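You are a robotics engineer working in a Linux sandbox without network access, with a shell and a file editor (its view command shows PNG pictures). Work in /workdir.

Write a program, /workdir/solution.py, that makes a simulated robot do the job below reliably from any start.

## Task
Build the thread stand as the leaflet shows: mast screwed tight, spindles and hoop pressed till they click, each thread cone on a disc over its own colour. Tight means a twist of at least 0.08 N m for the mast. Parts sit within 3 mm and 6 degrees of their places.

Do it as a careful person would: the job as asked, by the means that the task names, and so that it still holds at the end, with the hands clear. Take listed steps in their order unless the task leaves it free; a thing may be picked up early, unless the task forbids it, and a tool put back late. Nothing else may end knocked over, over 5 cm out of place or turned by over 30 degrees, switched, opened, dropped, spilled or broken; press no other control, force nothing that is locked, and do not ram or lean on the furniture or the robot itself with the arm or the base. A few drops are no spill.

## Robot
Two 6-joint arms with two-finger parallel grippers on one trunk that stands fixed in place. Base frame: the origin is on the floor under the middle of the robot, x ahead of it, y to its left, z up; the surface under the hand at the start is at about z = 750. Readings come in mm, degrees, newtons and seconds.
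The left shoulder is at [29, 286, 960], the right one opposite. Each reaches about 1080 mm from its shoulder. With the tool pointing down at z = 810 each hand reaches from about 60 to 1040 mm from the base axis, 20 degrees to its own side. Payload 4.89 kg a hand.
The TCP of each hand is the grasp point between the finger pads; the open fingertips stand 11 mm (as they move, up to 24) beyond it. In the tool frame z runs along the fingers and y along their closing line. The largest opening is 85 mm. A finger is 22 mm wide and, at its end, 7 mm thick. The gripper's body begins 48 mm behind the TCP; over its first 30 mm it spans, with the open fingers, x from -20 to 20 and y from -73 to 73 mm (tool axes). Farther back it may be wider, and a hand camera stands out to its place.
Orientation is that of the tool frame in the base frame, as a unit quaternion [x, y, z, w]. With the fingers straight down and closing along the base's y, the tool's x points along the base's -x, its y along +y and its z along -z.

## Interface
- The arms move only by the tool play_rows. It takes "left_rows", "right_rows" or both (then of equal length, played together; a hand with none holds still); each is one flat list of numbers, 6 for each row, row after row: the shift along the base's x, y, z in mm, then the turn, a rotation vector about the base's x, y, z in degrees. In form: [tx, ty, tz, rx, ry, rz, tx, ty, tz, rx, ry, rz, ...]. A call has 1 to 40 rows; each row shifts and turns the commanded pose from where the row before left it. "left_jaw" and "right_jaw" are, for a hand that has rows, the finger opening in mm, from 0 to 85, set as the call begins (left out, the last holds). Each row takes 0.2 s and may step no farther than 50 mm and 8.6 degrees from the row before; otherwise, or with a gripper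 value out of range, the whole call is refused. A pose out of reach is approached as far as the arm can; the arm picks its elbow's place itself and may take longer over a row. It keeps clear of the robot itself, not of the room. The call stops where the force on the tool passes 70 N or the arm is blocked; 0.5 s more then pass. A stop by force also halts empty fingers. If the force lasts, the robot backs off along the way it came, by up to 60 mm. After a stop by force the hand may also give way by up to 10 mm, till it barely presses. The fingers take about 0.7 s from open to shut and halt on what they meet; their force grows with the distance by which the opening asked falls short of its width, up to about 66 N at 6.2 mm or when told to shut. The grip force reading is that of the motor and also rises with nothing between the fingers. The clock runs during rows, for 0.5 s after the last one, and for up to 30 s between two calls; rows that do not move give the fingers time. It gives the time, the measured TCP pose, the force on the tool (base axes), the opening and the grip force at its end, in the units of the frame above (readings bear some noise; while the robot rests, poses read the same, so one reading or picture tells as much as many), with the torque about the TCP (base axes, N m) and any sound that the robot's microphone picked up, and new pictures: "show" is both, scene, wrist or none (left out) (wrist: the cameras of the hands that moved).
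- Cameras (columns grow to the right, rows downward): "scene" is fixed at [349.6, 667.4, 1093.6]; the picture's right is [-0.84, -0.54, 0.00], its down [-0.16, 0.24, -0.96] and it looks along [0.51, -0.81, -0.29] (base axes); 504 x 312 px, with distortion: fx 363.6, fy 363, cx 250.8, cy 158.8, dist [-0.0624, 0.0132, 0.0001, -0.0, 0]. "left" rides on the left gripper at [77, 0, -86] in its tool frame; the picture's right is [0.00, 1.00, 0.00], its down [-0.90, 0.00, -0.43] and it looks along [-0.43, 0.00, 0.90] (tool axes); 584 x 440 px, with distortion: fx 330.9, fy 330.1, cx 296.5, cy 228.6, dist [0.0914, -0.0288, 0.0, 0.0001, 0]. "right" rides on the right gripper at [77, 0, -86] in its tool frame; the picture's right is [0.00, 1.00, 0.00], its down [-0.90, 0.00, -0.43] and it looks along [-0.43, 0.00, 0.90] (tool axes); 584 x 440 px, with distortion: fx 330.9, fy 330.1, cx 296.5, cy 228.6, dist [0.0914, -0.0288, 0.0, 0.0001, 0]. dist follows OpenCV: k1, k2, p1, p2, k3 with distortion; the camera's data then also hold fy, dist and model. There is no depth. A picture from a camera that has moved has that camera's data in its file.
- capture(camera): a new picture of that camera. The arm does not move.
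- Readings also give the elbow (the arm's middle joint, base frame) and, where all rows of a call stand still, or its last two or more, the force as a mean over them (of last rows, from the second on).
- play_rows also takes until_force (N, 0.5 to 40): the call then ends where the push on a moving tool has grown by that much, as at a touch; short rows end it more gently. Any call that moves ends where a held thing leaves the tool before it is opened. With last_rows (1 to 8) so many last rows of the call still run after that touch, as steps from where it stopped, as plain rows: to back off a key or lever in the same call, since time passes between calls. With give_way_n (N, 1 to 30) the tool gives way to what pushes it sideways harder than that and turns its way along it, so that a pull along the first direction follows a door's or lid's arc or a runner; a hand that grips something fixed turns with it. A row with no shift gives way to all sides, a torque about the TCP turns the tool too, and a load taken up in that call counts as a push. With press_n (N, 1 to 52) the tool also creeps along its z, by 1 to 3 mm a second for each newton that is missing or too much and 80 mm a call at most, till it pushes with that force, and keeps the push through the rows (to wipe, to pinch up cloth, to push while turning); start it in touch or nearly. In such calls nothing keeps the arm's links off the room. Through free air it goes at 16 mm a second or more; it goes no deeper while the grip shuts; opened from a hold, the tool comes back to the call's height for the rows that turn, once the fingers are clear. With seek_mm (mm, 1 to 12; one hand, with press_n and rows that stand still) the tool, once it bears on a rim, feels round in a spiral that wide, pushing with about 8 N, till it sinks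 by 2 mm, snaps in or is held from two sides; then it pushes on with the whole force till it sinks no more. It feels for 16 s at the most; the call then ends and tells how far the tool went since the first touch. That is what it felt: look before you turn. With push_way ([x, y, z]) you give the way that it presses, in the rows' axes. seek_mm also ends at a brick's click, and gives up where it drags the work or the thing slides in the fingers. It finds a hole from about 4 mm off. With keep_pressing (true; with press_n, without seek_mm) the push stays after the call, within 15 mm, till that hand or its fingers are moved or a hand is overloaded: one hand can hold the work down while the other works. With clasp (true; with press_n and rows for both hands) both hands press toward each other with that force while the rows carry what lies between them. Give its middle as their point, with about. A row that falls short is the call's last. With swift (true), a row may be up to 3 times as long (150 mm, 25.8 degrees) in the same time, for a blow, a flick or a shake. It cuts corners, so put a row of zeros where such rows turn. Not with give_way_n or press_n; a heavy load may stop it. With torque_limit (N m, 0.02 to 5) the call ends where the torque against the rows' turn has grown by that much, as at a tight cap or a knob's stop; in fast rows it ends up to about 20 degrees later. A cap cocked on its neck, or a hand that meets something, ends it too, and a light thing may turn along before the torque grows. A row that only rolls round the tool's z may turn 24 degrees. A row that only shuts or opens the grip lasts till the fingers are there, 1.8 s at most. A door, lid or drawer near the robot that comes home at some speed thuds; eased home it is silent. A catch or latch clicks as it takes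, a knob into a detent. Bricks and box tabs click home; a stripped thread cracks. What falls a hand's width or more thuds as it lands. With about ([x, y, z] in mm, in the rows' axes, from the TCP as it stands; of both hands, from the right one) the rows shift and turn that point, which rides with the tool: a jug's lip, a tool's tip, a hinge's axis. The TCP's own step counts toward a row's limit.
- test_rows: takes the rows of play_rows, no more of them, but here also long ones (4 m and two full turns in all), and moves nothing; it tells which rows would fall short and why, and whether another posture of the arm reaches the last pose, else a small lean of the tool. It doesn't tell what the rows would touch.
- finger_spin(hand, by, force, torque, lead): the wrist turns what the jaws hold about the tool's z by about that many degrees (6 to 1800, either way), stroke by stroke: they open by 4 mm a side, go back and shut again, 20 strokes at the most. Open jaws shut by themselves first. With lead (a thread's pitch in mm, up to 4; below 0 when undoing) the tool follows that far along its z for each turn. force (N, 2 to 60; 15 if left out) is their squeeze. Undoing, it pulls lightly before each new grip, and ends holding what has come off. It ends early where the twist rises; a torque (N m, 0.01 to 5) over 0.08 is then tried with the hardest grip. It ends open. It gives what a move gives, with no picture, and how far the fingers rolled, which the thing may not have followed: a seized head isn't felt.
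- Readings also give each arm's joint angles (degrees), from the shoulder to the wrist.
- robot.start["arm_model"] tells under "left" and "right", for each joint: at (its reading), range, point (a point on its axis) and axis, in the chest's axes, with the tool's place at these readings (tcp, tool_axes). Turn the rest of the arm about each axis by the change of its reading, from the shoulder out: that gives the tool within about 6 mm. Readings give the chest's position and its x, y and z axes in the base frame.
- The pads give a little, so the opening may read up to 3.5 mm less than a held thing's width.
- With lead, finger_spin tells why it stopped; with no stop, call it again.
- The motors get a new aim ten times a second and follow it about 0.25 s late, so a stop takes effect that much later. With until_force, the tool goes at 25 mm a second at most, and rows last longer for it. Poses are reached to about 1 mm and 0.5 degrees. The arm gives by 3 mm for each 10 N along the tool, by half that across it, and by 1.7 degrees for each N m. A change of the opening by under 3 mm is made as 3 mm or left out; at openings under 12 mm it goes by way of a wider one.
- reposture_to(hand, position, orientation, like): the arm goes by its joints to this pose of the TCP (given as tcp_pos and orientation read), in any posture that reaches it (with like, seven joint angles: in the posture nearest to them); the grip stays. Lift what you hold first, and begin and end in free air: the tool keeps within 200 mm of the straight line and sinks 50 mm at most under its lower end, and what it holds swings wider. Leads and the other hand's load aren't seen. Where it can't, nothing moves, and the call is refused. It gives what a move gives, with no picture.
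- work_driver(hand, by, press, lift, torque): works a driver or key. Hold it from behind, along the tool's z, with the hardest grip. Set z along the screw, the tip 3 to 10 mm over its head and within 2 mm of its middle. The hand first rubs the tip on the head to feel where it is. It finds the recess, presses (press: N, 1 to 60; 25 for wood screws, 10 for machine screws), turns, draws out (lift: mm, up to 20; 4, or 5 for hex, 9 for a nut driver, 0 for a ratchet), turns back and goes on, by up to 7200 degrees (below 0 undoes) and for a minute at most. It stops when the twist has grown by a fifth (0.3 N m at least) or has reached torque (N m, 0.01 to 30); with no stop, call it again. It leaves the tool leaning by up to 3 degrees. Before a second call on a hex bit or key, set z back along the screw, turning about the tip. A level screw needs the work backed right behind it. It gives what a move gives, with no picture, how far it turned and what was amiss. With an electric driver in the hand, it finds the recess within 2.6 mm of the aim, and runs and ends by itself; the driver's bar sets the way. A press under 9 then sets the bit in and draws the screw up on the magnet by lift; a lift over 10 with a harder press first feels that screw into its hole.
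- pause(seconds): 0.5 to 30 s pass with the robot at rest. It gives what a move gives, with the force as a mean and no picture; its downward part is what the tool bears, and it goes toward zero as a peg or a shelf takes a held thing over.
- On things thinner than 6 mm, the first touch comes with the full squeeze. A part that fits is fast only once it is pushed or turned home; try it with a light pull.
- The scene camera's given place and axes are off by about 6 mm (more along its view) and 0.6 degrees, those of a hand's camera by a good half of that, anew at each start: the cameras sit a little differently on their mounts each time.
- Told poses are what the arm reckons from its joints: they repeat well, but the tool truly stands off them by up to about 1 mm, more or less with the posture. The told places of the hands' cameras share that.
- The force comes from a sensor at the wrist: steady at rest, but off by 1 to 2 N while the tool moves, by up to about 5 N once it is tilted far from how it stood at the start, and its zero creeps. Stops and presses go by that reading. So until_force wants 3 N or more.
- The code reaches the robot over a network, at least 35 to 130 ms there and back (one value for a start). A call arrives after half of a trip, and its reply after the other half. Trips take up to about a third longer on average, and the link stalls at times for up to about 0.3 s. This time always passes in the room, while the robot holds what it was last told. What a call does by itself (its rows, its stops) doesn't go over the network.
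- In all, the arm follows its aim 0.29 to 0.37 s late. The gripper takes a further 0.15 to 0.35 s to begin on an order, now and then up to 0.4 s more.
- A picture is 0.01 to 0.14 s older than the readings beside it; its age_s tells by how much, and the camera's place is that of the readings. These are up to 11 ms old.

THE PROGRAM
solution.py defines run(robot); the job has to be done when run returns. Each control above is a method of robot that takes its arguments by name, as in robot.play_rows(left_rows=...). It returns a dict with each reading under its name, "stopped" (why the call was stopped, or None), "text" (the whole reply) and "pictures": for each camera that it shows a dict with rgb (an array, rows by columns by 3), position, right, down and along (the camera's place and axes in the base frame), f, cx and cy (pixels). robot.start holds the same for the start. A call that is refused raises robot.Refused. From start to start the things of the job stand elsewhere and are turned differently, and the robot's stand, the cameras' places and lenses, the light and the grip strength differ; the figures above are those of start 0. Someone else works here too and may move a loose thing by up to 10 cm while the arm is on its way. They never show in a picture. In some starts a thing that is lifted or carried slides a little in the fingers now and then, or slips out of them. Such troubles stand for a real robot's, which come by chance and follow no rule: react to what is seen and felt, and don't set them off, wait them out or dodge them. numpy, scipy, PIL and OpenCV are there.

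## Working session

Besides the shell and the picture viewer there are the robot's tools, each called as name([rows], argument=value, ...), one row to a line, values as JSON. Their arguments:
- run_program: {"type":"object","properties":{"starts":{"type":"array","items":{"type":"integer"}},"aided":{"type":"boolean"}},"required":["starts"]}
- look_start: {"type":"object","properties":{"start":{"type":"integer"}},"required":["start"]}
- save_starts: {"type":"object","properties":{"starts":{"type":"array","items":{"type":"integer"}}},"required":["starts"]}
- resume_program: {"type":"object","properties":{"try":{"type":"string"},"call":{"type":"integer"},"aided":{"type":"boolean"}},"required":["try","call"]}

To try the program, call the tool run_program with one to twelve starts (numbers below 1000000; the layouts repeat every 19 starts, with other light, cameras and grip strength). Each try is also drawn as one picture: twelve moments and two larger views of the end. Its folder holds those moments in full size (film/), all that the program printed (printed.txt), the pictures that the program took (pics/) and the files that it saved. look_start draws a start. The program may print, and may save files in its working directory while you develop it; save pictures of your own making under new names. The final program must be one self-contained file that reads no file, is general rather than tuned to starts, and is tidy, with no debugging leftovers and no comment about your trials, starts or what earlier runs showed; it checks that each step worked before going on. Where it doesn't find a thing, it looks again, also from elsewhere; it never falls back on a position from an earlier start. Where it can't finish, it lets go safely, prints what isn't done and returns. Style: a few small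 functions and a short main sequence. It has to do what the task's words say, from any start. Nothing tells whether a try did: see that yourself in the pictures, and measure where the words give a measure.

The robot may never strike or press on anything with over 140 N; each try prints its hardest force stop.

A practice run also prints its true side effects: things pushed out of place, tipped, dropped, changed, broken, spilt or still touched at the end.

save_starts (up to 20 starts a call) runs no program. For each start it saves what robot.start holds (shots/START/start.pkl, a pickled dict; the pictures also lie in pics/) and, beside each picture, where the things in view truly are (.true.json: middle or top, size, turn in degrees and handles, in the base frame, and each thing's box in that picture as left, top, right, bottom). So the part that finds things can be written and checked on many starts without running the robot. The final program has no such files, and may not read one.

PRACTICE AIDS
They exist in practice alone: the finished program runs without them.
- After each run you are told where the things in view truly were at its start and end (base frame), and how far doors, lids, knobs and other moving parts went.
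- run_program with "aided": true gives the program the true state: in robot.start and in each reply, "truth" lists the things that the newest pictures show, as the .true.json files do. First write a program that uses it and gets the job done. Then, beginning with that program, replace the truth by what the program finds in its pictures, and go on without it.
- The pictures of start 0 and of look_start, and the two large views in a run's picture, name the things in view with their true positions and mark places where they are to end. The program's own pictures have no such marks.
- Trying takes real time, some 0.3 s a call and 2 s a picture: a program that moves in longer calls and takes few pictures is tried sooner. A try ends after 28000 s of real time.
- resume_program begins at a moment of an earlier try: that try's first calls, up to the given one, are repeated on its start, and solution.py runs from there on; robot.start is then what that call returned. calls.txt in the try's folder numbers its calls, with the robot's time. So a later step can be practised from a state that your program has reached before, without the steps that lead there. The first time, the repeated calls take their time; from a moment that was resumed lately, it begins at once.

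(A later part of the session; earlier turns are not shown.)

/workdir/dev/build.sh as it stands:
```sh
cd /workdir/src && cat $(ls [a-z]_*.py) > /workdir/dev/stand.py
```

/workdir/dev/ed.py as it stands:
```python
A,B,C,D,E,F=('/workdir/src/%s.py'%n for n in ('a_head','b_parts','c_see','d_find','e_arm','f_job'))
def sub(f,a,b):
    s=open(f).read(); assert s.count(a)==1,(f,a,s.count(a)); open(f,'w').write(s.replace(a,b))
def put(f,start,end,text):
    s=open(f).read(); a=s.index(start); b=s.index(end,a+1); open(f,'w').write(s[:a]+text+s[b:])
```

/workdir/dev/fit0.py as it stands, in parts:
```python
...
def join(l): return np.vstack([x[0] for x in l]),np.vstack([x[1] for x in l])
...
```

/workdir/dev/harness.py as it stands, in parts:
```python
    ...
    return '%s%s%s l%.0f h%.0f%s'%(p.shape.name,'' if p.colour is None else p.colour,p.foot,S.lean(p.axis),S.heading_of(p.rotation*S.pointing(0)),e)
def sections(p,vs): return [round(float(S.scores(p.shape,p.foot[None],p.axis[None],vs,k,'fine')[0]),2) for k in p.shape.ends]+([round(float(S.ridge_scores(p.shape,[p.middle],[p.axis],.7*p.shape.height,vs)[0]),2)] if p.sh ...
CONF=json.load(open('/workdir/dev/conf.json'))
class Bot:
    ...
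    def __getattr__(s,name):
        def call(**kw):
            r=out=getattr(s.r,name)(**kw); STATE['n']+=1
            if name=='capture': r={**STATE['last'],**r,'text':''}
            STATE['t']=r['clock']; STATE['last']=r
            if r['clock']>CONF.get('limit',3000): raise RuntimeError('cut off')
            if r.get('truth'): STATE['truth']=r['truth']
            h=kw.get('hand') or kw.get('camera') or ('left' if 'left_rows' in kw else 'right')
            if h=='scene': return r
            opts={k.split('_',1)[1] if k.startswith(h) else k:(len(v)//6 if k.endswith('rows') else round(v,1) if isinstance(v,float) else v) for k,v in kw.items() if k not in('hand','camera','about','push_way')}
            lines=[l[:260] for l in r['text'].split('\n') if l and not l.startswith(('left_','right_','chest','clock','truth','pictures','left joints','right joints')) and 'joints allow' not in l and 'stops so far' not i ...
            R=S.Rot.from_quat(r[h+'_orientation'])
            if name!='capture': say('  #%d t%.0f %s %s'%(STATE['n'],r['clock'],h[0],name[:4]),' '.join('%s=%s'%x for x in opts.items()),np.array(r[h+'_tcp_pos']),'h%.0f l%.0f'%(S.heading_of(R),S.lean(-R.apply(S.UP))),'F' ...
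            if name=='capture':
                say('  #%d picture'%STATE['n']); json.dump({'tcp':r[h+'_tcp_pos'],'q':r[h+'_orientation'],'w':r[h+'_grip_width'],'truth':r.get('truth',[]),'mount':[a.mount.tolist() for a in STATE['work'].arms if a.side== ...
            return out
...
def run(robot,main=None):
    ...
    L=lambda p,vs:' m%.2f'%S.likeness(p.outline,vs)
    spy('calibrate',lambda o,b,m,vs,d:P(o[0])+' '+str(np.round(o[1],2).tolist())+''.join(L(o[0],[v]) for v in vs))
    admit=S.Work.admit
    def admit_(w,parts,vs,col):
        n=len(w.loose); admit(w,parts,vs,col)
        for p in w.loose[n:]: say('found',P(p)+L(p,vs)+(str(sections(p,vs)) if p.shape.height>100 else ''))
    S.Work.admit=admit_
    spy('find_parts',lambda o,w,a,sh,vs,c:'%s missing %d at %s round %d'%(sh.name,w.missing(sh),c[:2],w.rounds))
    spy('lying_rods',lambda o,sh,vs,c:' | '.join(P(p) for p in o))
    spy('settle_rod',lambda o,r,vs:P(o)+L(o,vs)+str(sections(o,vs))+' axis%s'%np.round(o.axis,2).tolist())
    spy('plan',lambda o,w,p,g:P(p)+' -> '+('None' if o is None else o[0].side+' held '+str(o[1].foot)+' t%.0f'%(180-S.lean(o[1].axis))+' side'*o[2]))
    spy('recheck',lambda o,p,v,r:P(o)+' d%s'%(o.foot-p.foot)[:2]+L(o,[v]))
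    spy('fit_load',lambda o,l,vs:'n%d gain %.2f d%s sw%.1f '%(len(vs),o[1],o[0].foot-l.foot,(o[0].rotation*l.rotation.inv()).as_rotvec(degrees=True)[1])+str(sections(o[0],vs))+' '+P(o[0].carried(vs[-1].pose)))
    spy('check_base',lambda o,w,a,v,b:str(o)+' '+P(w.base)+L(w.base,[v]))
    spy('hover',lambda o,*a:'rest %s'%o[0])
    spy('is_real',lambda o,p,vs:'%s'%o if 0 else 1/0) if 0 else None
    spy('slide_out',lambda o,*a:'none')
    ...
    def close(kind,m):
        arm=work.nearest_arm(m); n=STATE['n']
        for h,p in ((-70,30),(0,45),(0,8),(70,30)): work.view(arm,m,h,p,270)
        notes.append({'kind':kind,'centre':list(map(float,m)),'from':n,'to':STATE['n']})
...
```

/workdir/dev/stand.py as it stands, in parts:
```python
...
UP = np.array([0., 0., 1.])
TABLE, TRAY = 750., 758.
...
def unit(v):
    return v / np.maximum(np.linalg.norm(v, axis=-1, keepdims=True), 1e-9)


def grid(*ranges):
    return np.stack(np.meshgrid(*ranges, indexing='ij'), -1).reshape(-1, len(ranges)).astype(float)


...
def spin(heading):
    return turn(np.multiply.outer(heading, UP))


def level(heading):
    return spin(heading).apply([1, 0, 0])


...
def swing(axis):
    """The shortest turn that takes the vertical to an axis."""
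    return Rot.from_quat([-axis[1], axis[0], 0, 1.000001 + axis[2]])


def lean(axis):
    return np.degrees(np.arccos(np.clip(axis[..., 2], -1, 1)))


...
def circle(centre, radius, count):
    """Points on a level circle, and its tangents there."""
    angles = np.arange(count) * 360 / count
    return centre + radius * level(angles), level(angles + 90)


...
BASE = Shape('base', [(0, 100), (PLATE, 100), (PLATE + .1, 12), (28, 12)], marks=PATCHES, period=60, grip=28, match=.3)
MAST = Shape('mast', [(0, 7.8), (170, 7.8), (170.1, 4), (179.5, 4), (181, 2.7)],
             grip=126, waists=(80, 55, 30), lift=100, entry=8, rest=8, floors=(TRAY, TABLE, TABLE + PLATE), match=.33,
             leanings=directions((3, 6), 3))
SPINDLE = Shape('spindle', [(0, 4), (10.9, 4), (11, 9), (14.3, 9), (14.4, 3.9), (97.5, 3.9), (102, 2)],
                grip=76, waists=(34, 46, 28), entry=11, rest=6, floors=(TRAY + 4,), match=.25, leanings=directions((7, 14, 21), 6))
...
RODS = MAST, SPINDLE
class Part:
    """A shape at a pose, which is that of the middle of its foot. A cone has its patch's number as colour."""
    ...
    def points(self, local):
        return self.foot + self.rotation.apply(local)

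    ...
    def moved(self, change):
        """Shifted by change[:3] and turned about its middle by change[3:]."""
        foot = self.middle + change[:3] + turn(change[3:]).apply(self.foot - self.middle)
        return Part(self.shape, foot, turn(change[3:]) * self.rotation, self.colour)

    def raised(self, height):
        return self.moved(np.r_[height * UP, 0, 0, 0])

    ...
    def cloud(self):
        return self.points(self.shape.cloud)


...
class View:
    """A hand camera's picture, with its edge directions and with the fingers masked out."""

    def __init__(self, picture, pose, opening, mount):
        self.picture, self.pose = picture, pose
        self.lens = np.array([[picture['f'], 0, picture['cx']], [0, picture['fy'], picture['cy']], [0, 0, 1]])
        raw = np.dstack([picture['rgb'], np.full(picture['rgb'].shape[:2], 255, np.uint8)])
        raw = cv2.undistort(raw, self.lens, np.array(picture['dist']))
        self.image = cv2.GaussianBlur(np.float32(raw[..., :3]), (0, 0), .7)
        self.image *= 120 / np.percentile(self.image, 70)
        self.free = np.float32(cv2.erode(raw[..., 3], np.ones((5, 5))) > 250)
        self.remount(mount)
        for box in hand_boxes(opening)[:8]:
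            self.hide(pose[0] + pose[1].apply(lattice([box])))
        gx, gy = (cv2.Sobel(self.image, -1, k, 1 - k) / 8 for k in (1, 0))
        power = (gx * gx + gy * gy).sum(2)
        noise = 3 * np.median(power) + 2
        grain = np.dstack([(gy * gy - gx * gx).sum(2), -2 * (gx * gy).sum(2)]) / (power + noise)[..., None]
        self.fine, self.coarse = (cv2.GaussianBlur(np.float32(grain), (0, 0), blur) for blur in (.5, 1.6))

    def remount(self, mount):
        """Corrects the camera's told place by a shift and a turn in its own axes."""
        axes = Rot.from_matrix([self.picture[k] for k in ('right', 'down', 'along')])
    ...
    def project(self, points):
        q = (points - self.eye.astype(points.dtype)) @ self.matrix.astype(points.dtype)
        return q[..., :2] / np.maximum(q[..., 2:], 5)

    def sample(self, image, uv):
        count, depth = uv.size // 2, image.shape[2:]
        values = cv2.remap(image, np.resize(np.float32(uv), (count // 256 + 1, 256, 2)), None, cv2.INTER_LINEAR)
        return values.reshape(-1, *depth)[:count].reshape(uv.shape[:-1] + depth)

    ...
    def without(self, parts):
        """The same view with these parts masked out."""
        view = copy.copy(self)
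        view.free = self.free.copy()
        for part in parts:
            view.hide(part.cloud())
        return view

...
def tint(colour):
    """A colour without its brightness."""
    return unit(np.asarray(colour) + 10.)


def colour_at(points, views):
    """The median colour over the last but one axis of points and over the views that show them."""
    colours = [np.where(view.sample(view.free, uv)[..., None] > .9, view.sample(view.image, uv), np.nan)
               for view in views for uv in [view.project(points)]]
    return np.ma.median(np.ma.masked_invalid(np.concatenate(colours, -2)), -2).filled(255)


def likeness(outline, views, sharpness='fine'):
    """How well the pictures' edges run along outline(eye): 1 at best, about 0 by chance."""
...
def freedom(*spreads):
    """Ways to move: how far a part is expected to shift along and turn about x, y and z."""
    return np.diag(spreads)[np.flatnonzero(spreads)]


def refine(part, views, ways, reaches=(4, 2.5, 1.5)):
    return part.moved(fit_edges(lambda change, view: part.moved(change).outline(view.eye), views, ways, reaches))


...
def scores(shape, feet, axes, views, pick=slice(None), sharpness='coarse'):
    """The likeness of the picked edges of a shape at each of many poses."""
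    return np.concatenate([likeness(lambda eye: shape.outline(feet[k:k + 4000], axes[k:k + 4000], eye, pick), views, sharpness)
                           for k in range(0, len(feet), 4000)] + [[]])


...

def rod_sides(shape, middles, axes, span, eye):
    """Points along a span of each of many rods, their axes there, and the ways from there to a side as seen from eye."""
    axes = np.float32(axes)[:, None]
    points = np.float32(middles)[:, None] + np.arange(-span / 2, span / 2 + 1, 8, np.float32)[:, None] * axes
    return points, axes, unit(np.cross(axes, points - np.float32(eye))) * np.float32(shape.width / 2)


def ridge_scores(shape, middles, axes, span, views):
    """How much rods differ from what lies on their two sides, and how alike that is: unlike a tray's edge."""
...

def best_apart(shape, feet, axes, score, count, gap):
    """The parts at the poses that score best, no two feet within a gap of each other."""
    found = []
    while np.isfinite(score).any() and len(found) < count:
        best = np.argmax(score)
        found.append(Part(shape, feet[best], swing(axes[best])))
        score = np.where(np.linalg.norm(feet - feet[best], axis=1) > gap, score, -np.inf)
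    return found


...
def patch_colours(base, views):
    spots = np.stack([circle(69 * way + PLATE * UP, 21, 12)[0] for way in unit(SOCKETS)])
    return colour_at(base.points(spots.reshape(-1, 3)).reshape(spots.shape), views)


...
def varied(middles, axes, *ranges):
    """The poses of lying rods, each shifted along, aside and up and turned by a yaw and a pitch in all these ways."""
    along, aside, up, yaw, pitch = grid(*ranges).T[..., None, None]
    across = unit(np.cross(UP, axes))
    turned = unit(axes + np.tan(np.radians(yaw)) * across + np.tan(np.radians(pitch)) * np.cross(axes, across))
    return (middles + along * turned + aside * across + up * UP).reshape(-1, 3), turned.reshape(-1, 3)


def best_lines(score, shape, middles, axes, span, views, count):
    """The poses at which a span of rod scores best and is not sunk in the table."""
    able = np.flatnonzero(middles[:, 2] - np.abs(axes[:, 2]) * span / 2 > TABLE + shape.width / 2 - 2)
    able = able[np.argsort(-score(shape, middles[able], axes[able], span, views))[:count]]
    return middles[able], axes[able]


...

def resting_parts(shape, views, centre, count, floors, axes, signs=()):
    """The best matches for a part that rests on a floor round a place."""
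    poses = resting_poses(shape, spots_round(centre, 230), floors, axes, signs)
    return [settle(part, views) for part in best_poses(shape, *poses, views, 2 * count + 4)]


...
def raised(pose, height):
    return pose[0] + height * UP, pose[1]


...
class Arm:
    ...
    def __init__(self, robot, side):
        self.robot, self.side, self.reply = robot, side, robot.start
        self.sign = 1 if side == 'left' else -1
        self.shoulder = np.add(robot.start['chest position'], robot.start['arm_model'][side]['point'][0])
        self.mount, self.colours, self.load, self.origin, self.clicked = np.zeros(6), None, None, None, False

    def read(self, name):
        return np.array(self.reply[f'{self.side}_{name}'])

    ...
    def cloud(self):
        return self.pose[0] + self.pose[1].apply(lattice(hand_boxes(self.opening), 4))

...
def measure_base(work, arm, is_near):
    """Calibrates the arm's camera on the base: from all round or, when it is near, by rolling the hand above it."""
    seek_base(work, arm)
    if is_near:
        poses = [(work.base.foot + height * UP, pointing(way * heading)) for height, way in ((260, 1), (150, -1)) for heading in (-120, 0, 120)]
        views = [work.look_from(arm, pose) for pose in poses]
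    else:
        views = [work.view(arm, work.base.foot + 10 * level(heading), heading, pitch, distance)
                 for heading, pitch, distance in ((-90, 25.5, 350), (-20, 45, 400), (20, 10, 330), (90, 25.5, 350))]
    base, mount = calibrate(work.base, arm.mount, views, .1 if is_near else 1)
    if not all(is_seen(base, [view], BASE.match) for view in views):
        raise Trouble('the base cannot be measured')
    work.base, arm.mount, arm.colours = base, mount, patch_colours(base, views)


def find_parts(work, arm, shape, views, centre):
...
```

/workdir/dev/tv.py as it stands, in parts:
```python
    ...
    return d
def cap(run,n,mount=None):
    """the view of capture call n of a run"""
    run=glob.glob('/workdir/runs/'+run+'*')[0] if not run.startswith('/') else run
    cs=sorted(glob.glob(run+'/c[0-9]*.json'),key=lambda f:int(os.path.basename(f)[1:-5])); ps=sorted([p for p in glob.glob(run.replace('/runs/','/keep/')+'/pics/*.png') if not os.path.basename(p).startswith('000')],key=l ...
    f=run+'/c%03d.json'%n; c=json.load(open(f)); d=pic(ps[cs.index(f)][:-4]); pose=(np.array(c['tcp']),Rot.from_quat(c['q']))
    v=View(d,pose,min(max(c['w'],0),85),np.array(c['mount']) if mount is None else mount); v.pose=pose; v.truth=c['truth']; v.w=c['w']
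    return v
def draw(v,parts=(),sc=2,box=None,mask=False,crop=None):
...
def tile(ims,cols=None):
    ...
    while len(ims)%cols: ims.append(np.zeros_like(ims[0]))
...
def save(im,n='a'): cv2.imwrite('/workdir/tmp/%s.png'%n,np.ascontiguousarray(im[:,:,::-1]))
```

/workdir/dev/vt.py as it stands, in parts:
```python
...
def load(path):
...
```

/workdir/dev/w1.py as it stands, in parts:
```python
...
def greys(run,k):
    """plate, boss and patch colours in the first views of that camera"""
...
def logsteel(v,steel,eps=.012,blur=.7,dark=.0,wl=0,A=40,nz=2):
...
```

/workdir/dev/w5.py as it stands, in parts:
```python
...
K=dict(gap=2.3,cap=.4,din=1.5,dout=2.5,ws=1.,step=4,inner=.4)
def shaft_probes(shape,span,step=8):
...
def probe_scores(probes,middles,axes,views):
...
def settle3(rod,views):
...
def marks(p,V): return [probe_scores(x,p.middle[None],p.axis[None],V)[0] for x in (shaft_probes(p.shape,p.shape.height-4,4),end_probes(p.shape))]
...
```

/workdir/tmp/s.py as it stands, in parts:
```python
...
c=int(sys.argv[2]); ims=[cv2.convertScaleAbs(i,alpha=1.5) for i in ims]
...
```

```bash
cd /workdir; for a in "dark=.1,blur=0|inner=.6,gap=1.7,dout=3.5,ref=1" "dark=.1,blur=0|inner=.5,gap=2,dout=3,cap=.3,ref=1" "dark=.1,blur=0,eps=.008|inner=.5,gap=2,dout=3,cap=.5,ref=1" "dark=.1,blur=0,wl=15|inner=.5,gap=2,dout=3,ref=1,ws=.5"; do echo "## $a"; dev/two dev/w5.py "${a%|*}" "${a#*|}" | tr '\n' ' ' | sed 's/ s0[^|]*|/|/g'; echo; done
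cat > dev/w6.py <<'E'
"""negatives"""
from w5 import *
K.update(inner=.5,gap=2,dout=3,ref=1)
N=[e for e in E if e['kind']=='close' and e['name']=='spindle' and not e['truth'] and 'axis' in e and not e['found'] and e['run'][:3] in ('035','036','037','027','025')]
N=N[::4][int(sys.argv[1])::2]; R=[]
for e in N:
    g=greys(e['run'],e['N'][0])
    if not g: continue
    P=[cap(e['run'],k) for k in e['N']]; V=[logsteel(v,g['boss'],dark=.1,blur=0) for v in P]; ax=unit(e['axis'])
    p=settle3(Part(SPINDLE,e['centre']-51*ax,swing(ax)),V); s=marks(p,V); v=P[-2]; c=v.project(p.middle); x,y=int(np.clip(c[0],80,500)),int(np.clip(c[1],80,360)); im=draw(v,[p],1.2,crop=(x-80,y-80,x+80,y+80)).copy()
    cv2.putText(im,'%.2f %.2f l%.0f m%.2f'%(*s,lean(p.axis),likeness(p.outline,P)),(2,14),0,.45,(255,255,0),1); R.append((sum(s),s,im,e['run'],e['N'][0]))
pickle.dump(R,open('/workdir/tmp/neg%s.pkl'%sys.argv[1],'wb'))
E
dev/two dev/w6.py; cat > tmp/t.py <<'E'
from w1 import *
R=sorted(sum((pickle.load(open('/workdir/tmp/neg%d.pkl'%k,'rb')) for k in (0,1)),[]),key=lambda r:-r[0]); print(len(R)); save(tile([r[2] for r in R[:40]],10))
E
dev/py tmp/t.py
```

```text
## dark=.1,blur=0|inner=.6,gap=1.7,dout=3.5,ref=1
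BAD 40 0 1.9 6| BAD 42 5 0.5 2| BAD 46 -1 2.0 178|   3 [0.48 0.63 1.31 0.7  0.68] [0.43 0.39] 39   0 [0.57 0.74 1.32 0.72 0.68] [0.41 0.42] 39 
## dark=.1,blur=0|inner=.5,gap=2,dout=3,cap=.3,ref=1
BAD 20 -1 1.1 5| BAD 32 -25 0.4 179| BAD 42 5 0.6 2| BAD 46 -1 2.4 179| BAD 50 -4 0.5 179|   5 [0.51 0.77 1.46 0.77 0.72] [0.44 0.51] 37   0 [0.6  0.74 1.23 0.79 0.7 ] [0.48 0.45] 37 
## dark=.1,blur=0,eps=.008|inner=.5,gap=2,dout=3,cap=.5,ref=1
BAD 32 -11 0.8 179| BAD 42 5 0.3 2| BAD 46 -1 2.0 179|   3 [0.47 0.83 1.65 0.73 0.65] [0.4 0.4] 38   0 [0.6  0.79 1.39 0.75 0.66] [0.49 0.33] 38 
## dark=.1,blur=0,wl=15|inner=.5,gap=2,dout=3,ref=1,ws=.5
BAD 32 -11 0.4 180| BAD 42 5 0.7 2| BAD 46 -1 1.7 179|   3 [0.49 0.7  1.45 0.75 0.67] [0.41 0.43] 37   0 [0.6  0.72 1.22 0.77 0.67] [0.51 0.34] 36 
88
```

View /workdir/tmp/a.png

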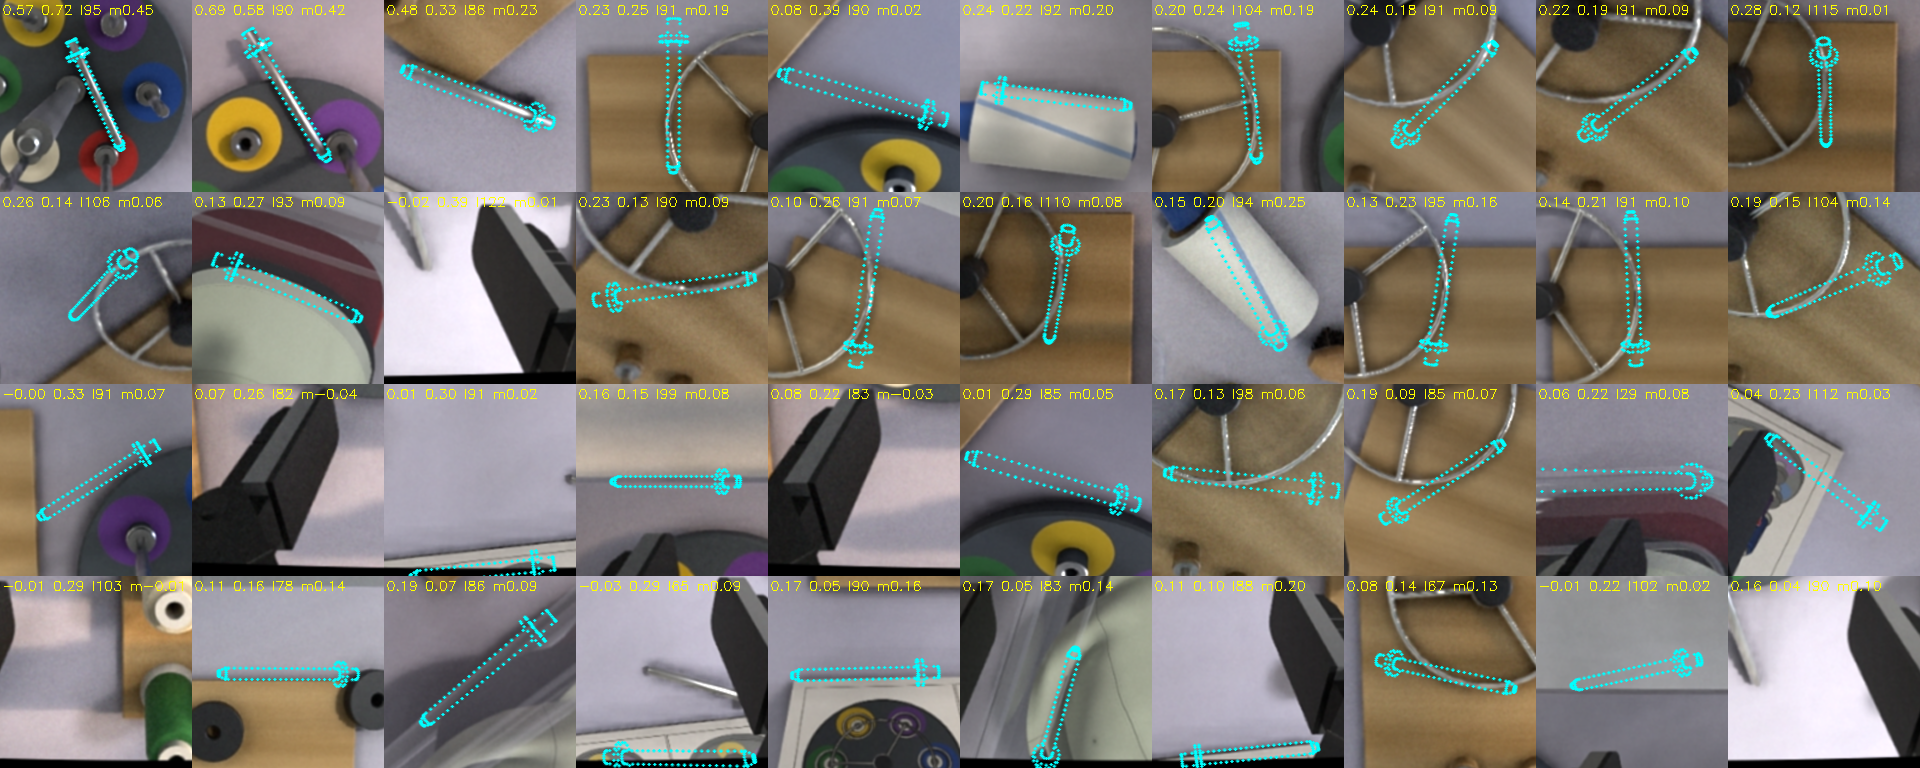

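```bash
cd /workdir; cat > tmp/t.py <<'E'
from w5 import *
K.update(inner=.5,gap=2,dout=3.5,ref=1)
M=[e for e in E if e['name']=='mast' and e['kind']=='close']; o=[]; seen=[]
for e in M:
    if any(r==e['run'] and np.linalg.norm(np.array(c)-e['centre'])<30 for r,c in seen) or e.get('m',1)<.3: continue
    seen.append((e['run'],e['centre'])); g=greys(e['run'],e['N'][0])
    P=[cap(e['run'],k) for k in e['N']]; V=[logsteel(v,g['boss'],dark=.1,blur=0) for v in P]
    ax=unit(e['axis']) if 'axis' in e else max(level(np.arange(0,180,3.)),key=lambda a:probe_scores(shaft_probes(MAST,120),np.array([e['centre']]),a[None],V)[0])
    p=settle3(Part(MAST,e['centre']-90*ax,swing(ax)),V); s=marks(p,V); v=P[-2]; c=v.project(p.middle); x,y=int(np.clip(c[0],120,460)),int(np.clip(c[1],120,320)); im=draw(v,[p],1,crop=(x-120,y-120,x+120,y+120)).copy()
    cv2.putText(im,'%.2f %.2f l%.0f m%.2f %.2f'%(*s,lean(p.axis),likeness(p.outline,P),e.get('m',0)),(2,14),0,.45,(255,255,0),1); st=np.clip(V[-2].steel[y-120:y+120,x-120:x+120]*70-60,0,255).astype(np.uint8)
    o.append(np.vstack([im,np.dstack([st]*3)])); print(e['run'],e['N'][0],end='; ')
save(tile(o[:16],8))
E
dev/py tmp/t.py
```

```text
021_start80 102; 021_start82 99; 021_start84 89; 022_start107 174; 022_start112 103; 022_start112 131; 022_start96 160; 035_start168 99; 035_start168 113; 035_start168 135; 035_start168 143; 035_start168 210; 035_start168 323; 035_start168 331; 035_start168 351; 035_start168 367; 035_start168 381; 035_start168 389; 035_start168 397; 035_start168 474; 035_start168 617; 
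```

View /workdir/tmp/a.png

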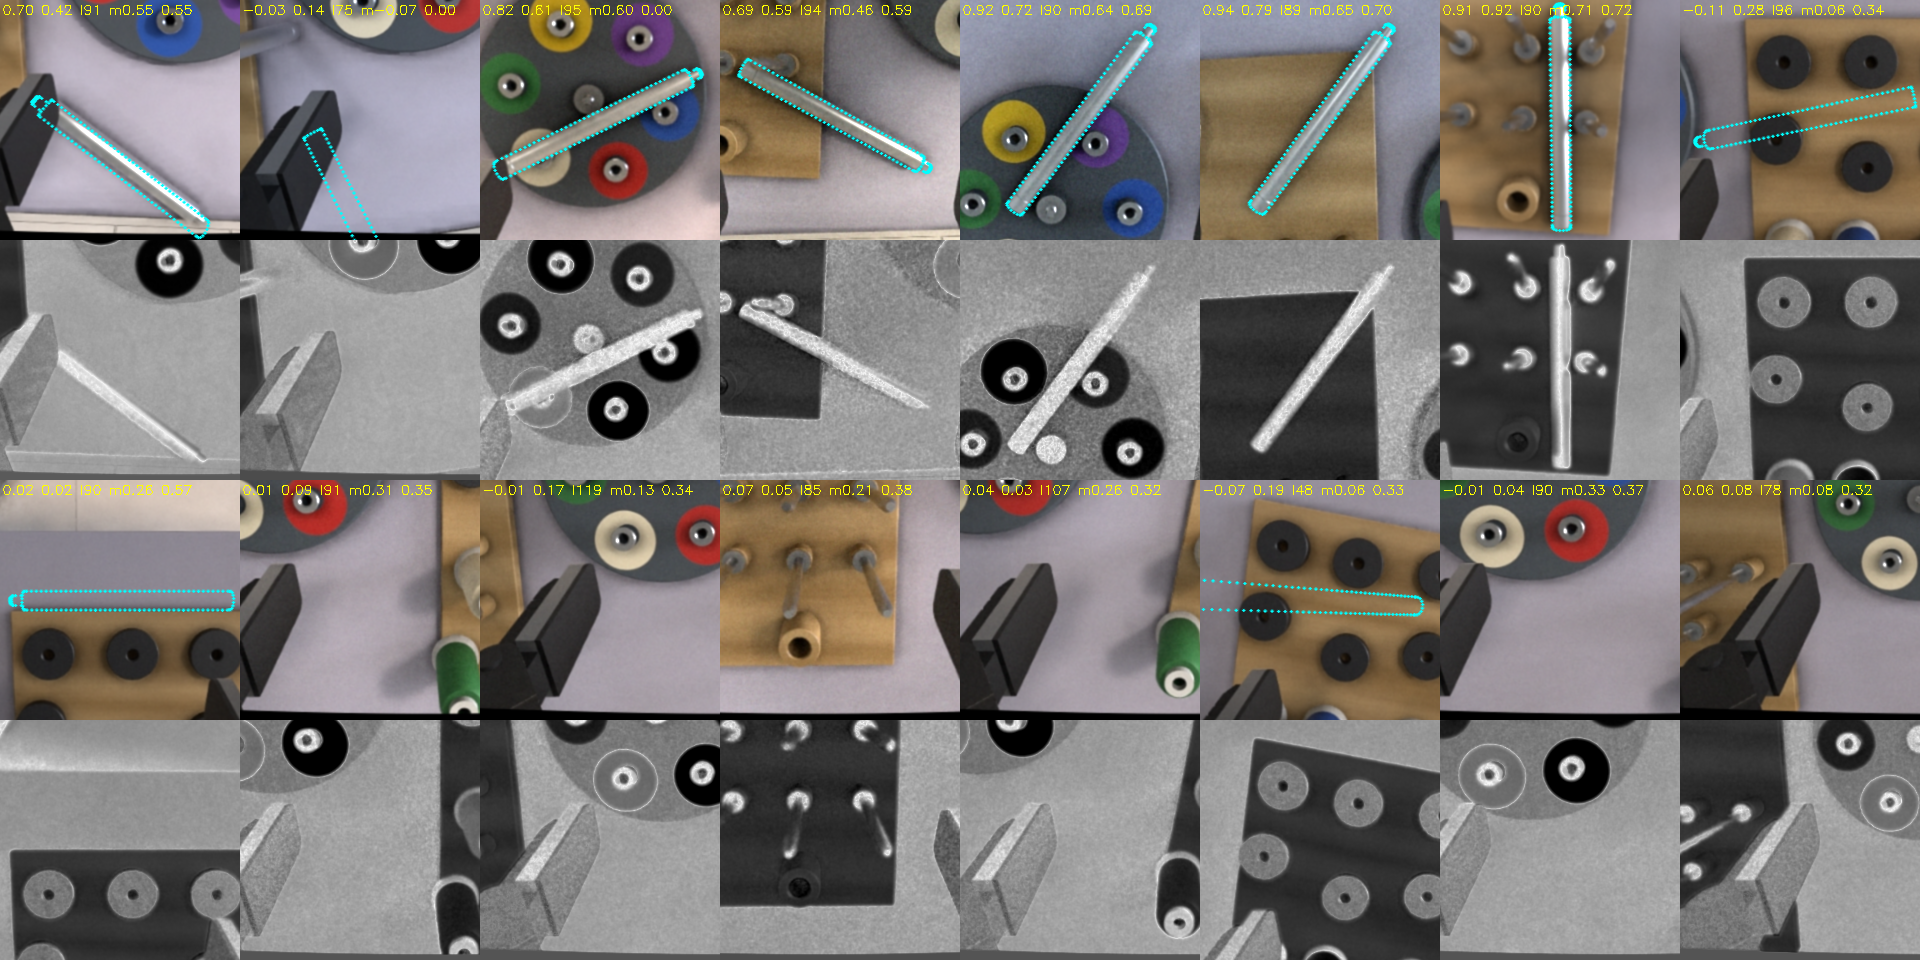

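```bash
cd /workdir; mkdir -p old/ctx10; cp src/*.py old/ctx10/; cat dev/ed.py; grep -n "ridge\|rod_scores\|side_scores\|\.tip\|\.shaft\|View(" -r src dev/harness.py dev/mock.py dev/tv.py dev/t3.py | cut -c1-170
```

```text
A,B,C,D,E,F=('/workdir/src/%s.py'%n for n in ('a_head','b_parts','c_see','d_find','e_arm','f_job'))
def sub(f,a,b):
    s=open(f).read(); assert s.count(a)==1,(f,a,s.count(a)); open(f,'w').write(s.replace(a,b))
def put(f,start,end,text):
    s=open(f).read(); a=s.index(start); b=s.index(end,a+1); open(f,'w').write(s[:a]+text+s[b:])
src/d_find.py:22:def ridge_scores(shape, middles, axes, span, views):
src/d_find.py:38:def side_scores(shape, middles, axes, span, views):
src/d_find.py:47:def rod_scores(*rods):
src/d_find.py:48:    return ridge_scores(*rods) + side_scores(*rods) / 2
src/d_find.py:56:    ridge = ridge_scores(shape, [part.middle], [part.axis], .7 * shape.height, views)[0]
src/d_find.py:58:        return match + leniency > shape.match + .09 and match + ridge / 2 + 2 * leniency > 1.9 * shape.match
src/d_find.py:59:    shaft = scores(shape, [part.foot], [part.axis], views, shape.shaft, 'fine')[0]
src/d_find.py:60:    return match > shape.match and shaft > .33 and (lean(part.axis) < 2 or ridge > .15)
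src/d_find.py:179:    score = end_scores(shape, feet, axes, views, 'fine') + .2 * scores(shape, feet, axes, views, shape.tip, 'fine')
src/d_find.py:187:    for pitch, score in itertools.product(range(-24, 25, 8), (rod_scores, side_scores)):
src/d_find.py:194:    return max(fits, key=lambda fit: likeness(fit.outline, views) + .1 * scores(shape, [fit.foot], [fit.axis], views, shape.tip, 'fine')[0])
src/d_find.py:203:        pieces = best_lines(ridge_scores, shape, *pieces, 16, views, 100)
src/d_find.py:204:        poses.append(best_lines(ridge_scores, shape, *varied(*pieces, [-12, 0, 12], [0], [0], [-3, 0, 3], np.arange(-25, 26, 5)), span, views, 400))
src/d_find.py:206:    score = rod_scores(shape, middles, axes, span, views)
src/b_parts.py:37:        self.ends, self.shaft = (low & ring, ~low & ring), ~low & ~ring
src/b_parts.py:38:        self.tip = ~ring & (self.edges[:, 0] > self.height - 11)
src/e_arm.py:56:        return View(picture, self.pose, self.opening, self.mount)
dev/harness.py:15:def sections(p,vs): return [round(float(S.scores(p.shape,p.foot[None],p.axis[None],vs,k,'fine')[0]),2) for k in p.shape.ends]+([round(float(S.ridge_scor
dev/tv.py:15:    v=View(d,pose,min(max(c['w'],0),85),np.array(c['mount']) if mount is None else mount); v.pose=pose; v.truth=c['truth']; v.w=c['w']
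dev/t3.py:24:        out+=' %s %d m%.2f'%(sh.name,len(F),min([likeness(p.outline,V) for p in F]+[1]))+(' r%.2f'%min([ridge_scores(sh,[p.middle],[p.axis],.7*sh.height,V)[0
```

```bash
cd /workdir; cat > tmp/e.py <<'E'
import sys; sys.path.insert(0,'/workdir/dev')
from ed import *
sub(B,"        self.tip = ~ring & (self.edges[:, 0] > self.height - 11)\n","")
sub(C,'''"""A hand camera's picture, with its edge directions and with the fingers masked out."""

    def __init__(self, picture, pose, opening, mount):''','''"""A hand camera's picture, with its edge directions, its nearness to the hue of steel, and the fingers masked out."""

    def __init__(self, picture, pose, opening, mount, steel):''')
sub(C,'''for blur in (.5, 1.6))
''','''for blur in (.5, 1.6))
        darkness = np.clip(1 - self.image.mean(2) / np.mean(steel), 0, 1)
        self.steel = np.float32(-np.log(np.linalg.norm(tint(self.image) - tint(steel), axis=2) + .1 * darkness ** 2 + .012))
''')
sub(E,"self.opening, self.mount)","self.opening, self.mount, self.steel)")
sub(E,"        self.mount, self.colours, self.load, self.origin, self.clicked = np.zeros(6), None, None, None, False\n",
"        self.mount, self.colours, self.steel = np.zeros(6), None, np.full(3, 100.)\n        self.load, self.origin, self.clicked = None, None, False\n")
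sub(F,"mount, patch_colours(base, views)\n","mount, patch_colours(base, views)\n    arm.steel = colour_at(base.points(circle(BASE.height * UP, 9, 20)[0]), views)\n")
put(D,"def rod_sides(","def best_apart(",'''def shaft_probes(shape, span, step=8):
    """Along the middle span of a rod, sets of three points as (along, aside): one on the rod and two just off it."""
    along = np.arange(-span / 2, span / 2 + 1, step)
    radii = np.interp(along + shape.height / 2, *shape.profile.T) * (-1) ** np.arange(len(along))
    return np.float32([[(z, r / 2), (z, -abs(r) - 2), (z, abs(r) + 2)] for z, r in zip(along, radii)])


def rod_probes(shape):
    """Such sets for a whole rod, with the weight on its ends and shoulders."""
    corners = [(0, -2), *shape.profile, (shape.height, -2)]
    steps = [[((z0 + z1 - shape.height) / 2 + way * np.sign(r1 - r0), side * (r0 + r1) / 2) for way in (1.5, -3.5, -3.5)]
             for (z0, r0), (z1, r1) in zip(corners, corners[1:]) if abs(r1 - r0) > 1.5 for side in (-1, 1, -1, 1)]
    return np.vstack([shaft_probes(shape, shape.height - 4, shape.height / 25), np.float32(steps)])


def steel_scores(probes, middles, axes, views):
    """For many rods, how much more like steel their probes look on them than off them; shadows and gleams do not change that."""
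    middles, axes, total, weight = np.float32(middles), np.float32(axes), 0, 0
    for view in views:
        frames = np.stack([axes, unit(np.cross(axes, middles - np.float32(view.eye)))], 1)
        uv = view.project(middles[:, None] + probes.reshape(-1, 2) @ frames).reshape(len(middles), -1, 3, 2)
        (on, *off), free = np.moveaxis(view.sample(view.steel, uv), -1, 0), view.sample(view.free, uv[:, :, 0])
        total += (free * np.tanh((on - np.maximum(*off)) / .4)).sum(1)
        weight += (.3 + .7 * free).sum(1)
    return total / weight


def steel_score(rod, views):
    return steel_scores(rod_probes(rod.shape), [rod.middle], [rod.axis], views)[0]


def is_real(part, views, leniency):
    """Whether the pictures bear a fitted part out. Holders and straight edges mimic a rod, so its shaft has to stand out too."""
    shape, match = part.shape, likeness(part.outline, views)
    if shape not in RODS:
        return match + leniency > shape.match
    if lean(part.axis) > 45:
        return steel_score(part, views) + leniency > .33
    shaft = scores(shape, [part.foot], [part.axis], views, shape.shaft, 'fine')[0]
    return match > shape.match and shaft > .33 and (lean(part.axis) < 2 or steel_score(part, views) > .2)


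''')
put(D,"def best_lines(","def resting_parts(",'''def best_lines(probes, middles, axes, views, count=1):
    """The poses at which the probes of a rod score best and are not sunk in the table."""
    able = np.flatnonzero(middles[:, 2] - np.abs(axes[:, 2]) * probes[..., 0].max() > TABLE + 1)
    able = able[np.argsort(-steel_scores(probes, middles[able], axes[able], views))[:count]]
    return middles[able], axes[able]


def lying_rods(shape, views, centre):
    """Rough matches for a rod that lies or leans on something round a place: short level pieces, drawn out to length."""
    spots = grid(np.arange(-220, 221, 15), np.arange(-220, 221, 3), TABLE + shape.width / 2 + np.arange(0, 37, 6))
    spots, shaft, lines = spots[np.hypot(*spots[:, :2].T) < 220], shaft_probes(shape, .7 * shape.height), []
    for heading in np.arange(0., 180, 9):
        pieces = spin(heading).apply(spots) + centre * [1, 1, 0], np.tile(level(heading), (len(spots), 1))
        pieces = best_lines(shaft_probes(shape, 32), *pieces, views, 100)
        lines.append(best_lines(shaft, *varied(*pieces, [-12, 0, 12], [-1, 1], [0], [-3, 0, 3], np.arange(-25, 26, 5)), views, 400))
    middles, axes = map(np.vstack, zip(*lines))
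    score = steel_scores(shaft, middles, axes, views)
    return best_apart(shape, middles - axes * shape.height / 2, axes, np.where(score > .4, score, -np.inf), 5, shape.height / 2)


def settle_rod(rod, views):
    """A rod that lies about level, fitted to the views: first its shaft, then its ends, either way round."""
    shape, steps, fits = rod.shape, np.arange(-4, 5), []
    middle, axis = rod.middle[None], rod.axis[None]
    for ranges in (([-24, -12, 0, 12, 24], 2 * steps, 4 * steps, 3 * steps, 6 * steps), ([-8, 0, 8], .6 * steps, steps, steps, steps)):
        middle, axis = best_lines(shaft_probes(shape, .7 * shape.height), *varied(middle, axis, *ranges), views)
    for line in (middle, axis), (middle, -axis):
        for ranges in ((np.arange(-40, 41), [-1, 0, 1], [0, 2], [-1.5, 0, 1.5], [-2, 0, 2]), [.6 * steps[2:-2]] * 5):
            line = best_lines(rod_probes(shape), *varied(*line, *ranges), views)
        fits += [Part(shape, centre - way * shape.height / 2, swing(way)) for centre, way in zip(*line)]
    rod = max(fits, key=lambda fit: steel_score(fit, views) + likeness(fit.outline, views) / 2)
    return rod.raised(max(TABLE - rod.cloud()[:, 2].min(), 0))


''')
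E
python3 tmp/e.py; sh dev/build.sh
python3 - <<'E'
s=open('/workdir/dev/tv.py').read()
s=s.replace("def cap(run,n,mount=None):","def cap(run,n,mount=None,steel=None):").replace("if mount is None else mount)","if mount is None else mount,np.array(c.get('steel',[100.]*3)) if steel is None else steel)")
open('/workdir/dev/tv.py','w').write(s)
s=open('/workdir/dev/harness.py').read()
s=s.replace("S.ridge_scores(p.shape,[p.middle],[p.axis],.7*p.shape.height,vs)[0]","S.steel_score(p,vs)").replace("if a.side==h][0]},open","if a.side==h][0],'steel':[np.array(a.steel).tolist() for a in STATE['work'].arms if a.side==h][0]},open")
s=s.replace("' | '.join(P(p) for p in o))","' | '.join('%s %.2f'%(p.middle,S.steel_scores(S.shaft_probes(sh,.7*sh.height),[p.middle],[p.axis],vs)[0]) for p in o))")
open('/workdir/dev/harness.py','w').write(s)
E
cat > dev/w7.py <<'E'
"""close: the program's fit from a rough guess"""
from w1 import *
C=pickle.load(open('/workdir/tmp/close.pkl','rb'))
if len(sys.argv)>2: exec(sys.argv[2],vars(S))
t0=time.time(); bad=0; A=[]
for i,e in list(enumerate(C))[int(sys.argv[1])::2]:
    if i in(0,18): continue
    rng=np.random.default_rng(i); g=greys(e['run'],e['N'][0]); V=[cap(e['run'],k,steel=g['boss']) for k in e['N']]
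    tall={tuple(t['centre']):Part(SPINDLE,np.array(t['centre'])-51*UP) for v in V for t in v.truth if t['name']=='spindle' and t['tilt']<5}; tall=list(tall.values())
    tall+=[Part(MAST,[*t['centre'][:2],778]) for t in V[0].truth if 'base' in t['name']]
    if tall and likeness(tall[-1].outline,V)<.3: tall.pop()
    V=[v.without(tall) for v in V]
    T=Part(SPINDLE,e['foot'],swing(e['ax'])); guess=T.moved(np.r_[rng.normal(0,[2,2,3])+T.axis*rng.normal(0,10),rng.normal(0,[4,4,2])])
    p=S.settle_rod(guess,V); r=refine(p,V,freedom(1,1,1,2,2,2),(2,1.5)); row=[]
    for q in p,r:
        d=q.middle-T.middle; al=d@T.axis; d=d-al*T.axis; an=np.degrees(np.arccos(min(q.axis@T.axis,1))); row+=[abs(al),np.hypot(*d[:2]),abs(d[2]),an]
    b=row[0]>5 or max(row[1:3])>3 or row[3]>5; bad+=b
    if b: print('BAD',i,np.round(row,1),'%.2f'%steel_score(p,V),flush=True)
    else: A.append(row+[steel_score(p,V)])
print(bad,np.mean(A,0),np.max(A,0),np.sort(np.array(A)[:,-1])[:3],round(time.time()-t0))
E
dev/two dev/w7.py
```

```text
BAD 32 [25.2  0.9  1.7  2.9 24.6  0.9  1.2  2.7] 0.51
1 [0.86 0.58 1.64 1.87 0.68 0.34 0.94 1.8  0.76] [4.79 1.17 2.95 4.86 4.46 1.07 2.69 5.23 0.95] [0.42 0.47 0.54] 43
BAD 25 [3.8 1.6 4.  1.5 3.5 2.  4.2 0.4] 0.80
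1 [0.68 0.53 1.46 1.75 0.5  0.32 1.09 1.7  0.79] [1.76 1.47 2.92 3.99 1.89 1.16 2.71 3.45 0.95] [0.55 0.62 0.63] 44
```

```bash
cd /workdir; cat > tmp/t.py <<'E'
from w1 import *
C=pickle.load(open('/workdir/tmp/close.pkl','rb')); i=32; e=C[i]
rng=np.random.default_rng(i); g=greys(e['run'],e['N'][0]); V=[cap(e['run'],k,steel=g['boss']) for k in e['N']]
T=Part(SPINDLE,e['foot'],swing(e['ax'])); guess=T.moved(np.r_[rng.normal(0,[2,2,3])+T.axis*rng.normal(0,10),rng.normal(0,[4,4,2])])
tall=[Part(MAST,[*t['centre'][:2],778]) for t in V[0].truth if 'base' in t['name']]; V=[v.without(tall) for v in V]
p=S.settle_rod(guess,V); print(p.middle-T.middle,T.axis,[(round(steel_score(q,V),2),round(likeness(q.outline,V),2)) for q in (p,T)]); o=[]
for v in V:
    c=v.project(T.middle); x,y=int(np.clip(c[0],100,480)),int(np.clip(c[1],100,340)); im=draw(v,[p],1.5,mask=True,crop=(x-100,y-100,x+100,y+100)); st=cv2.resize(np.clip(v.steel[y-100:y+100,x-100:x+100]*70-60,0,255).astype(np.uint8),None,fx=1.5,fy=1.5); o.append(np.vstack([im,np.dstack([st]*3)]))
save(tile(o))
E
dev/py tmp/t.py
```

```text
[ 0.99 -0.36  0.66] [ 0.73 -0.67 -0.08] [(np.float32(0.67), np.float64(0.29)), (np.float32(0.58), np.float64(0.4))]
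```

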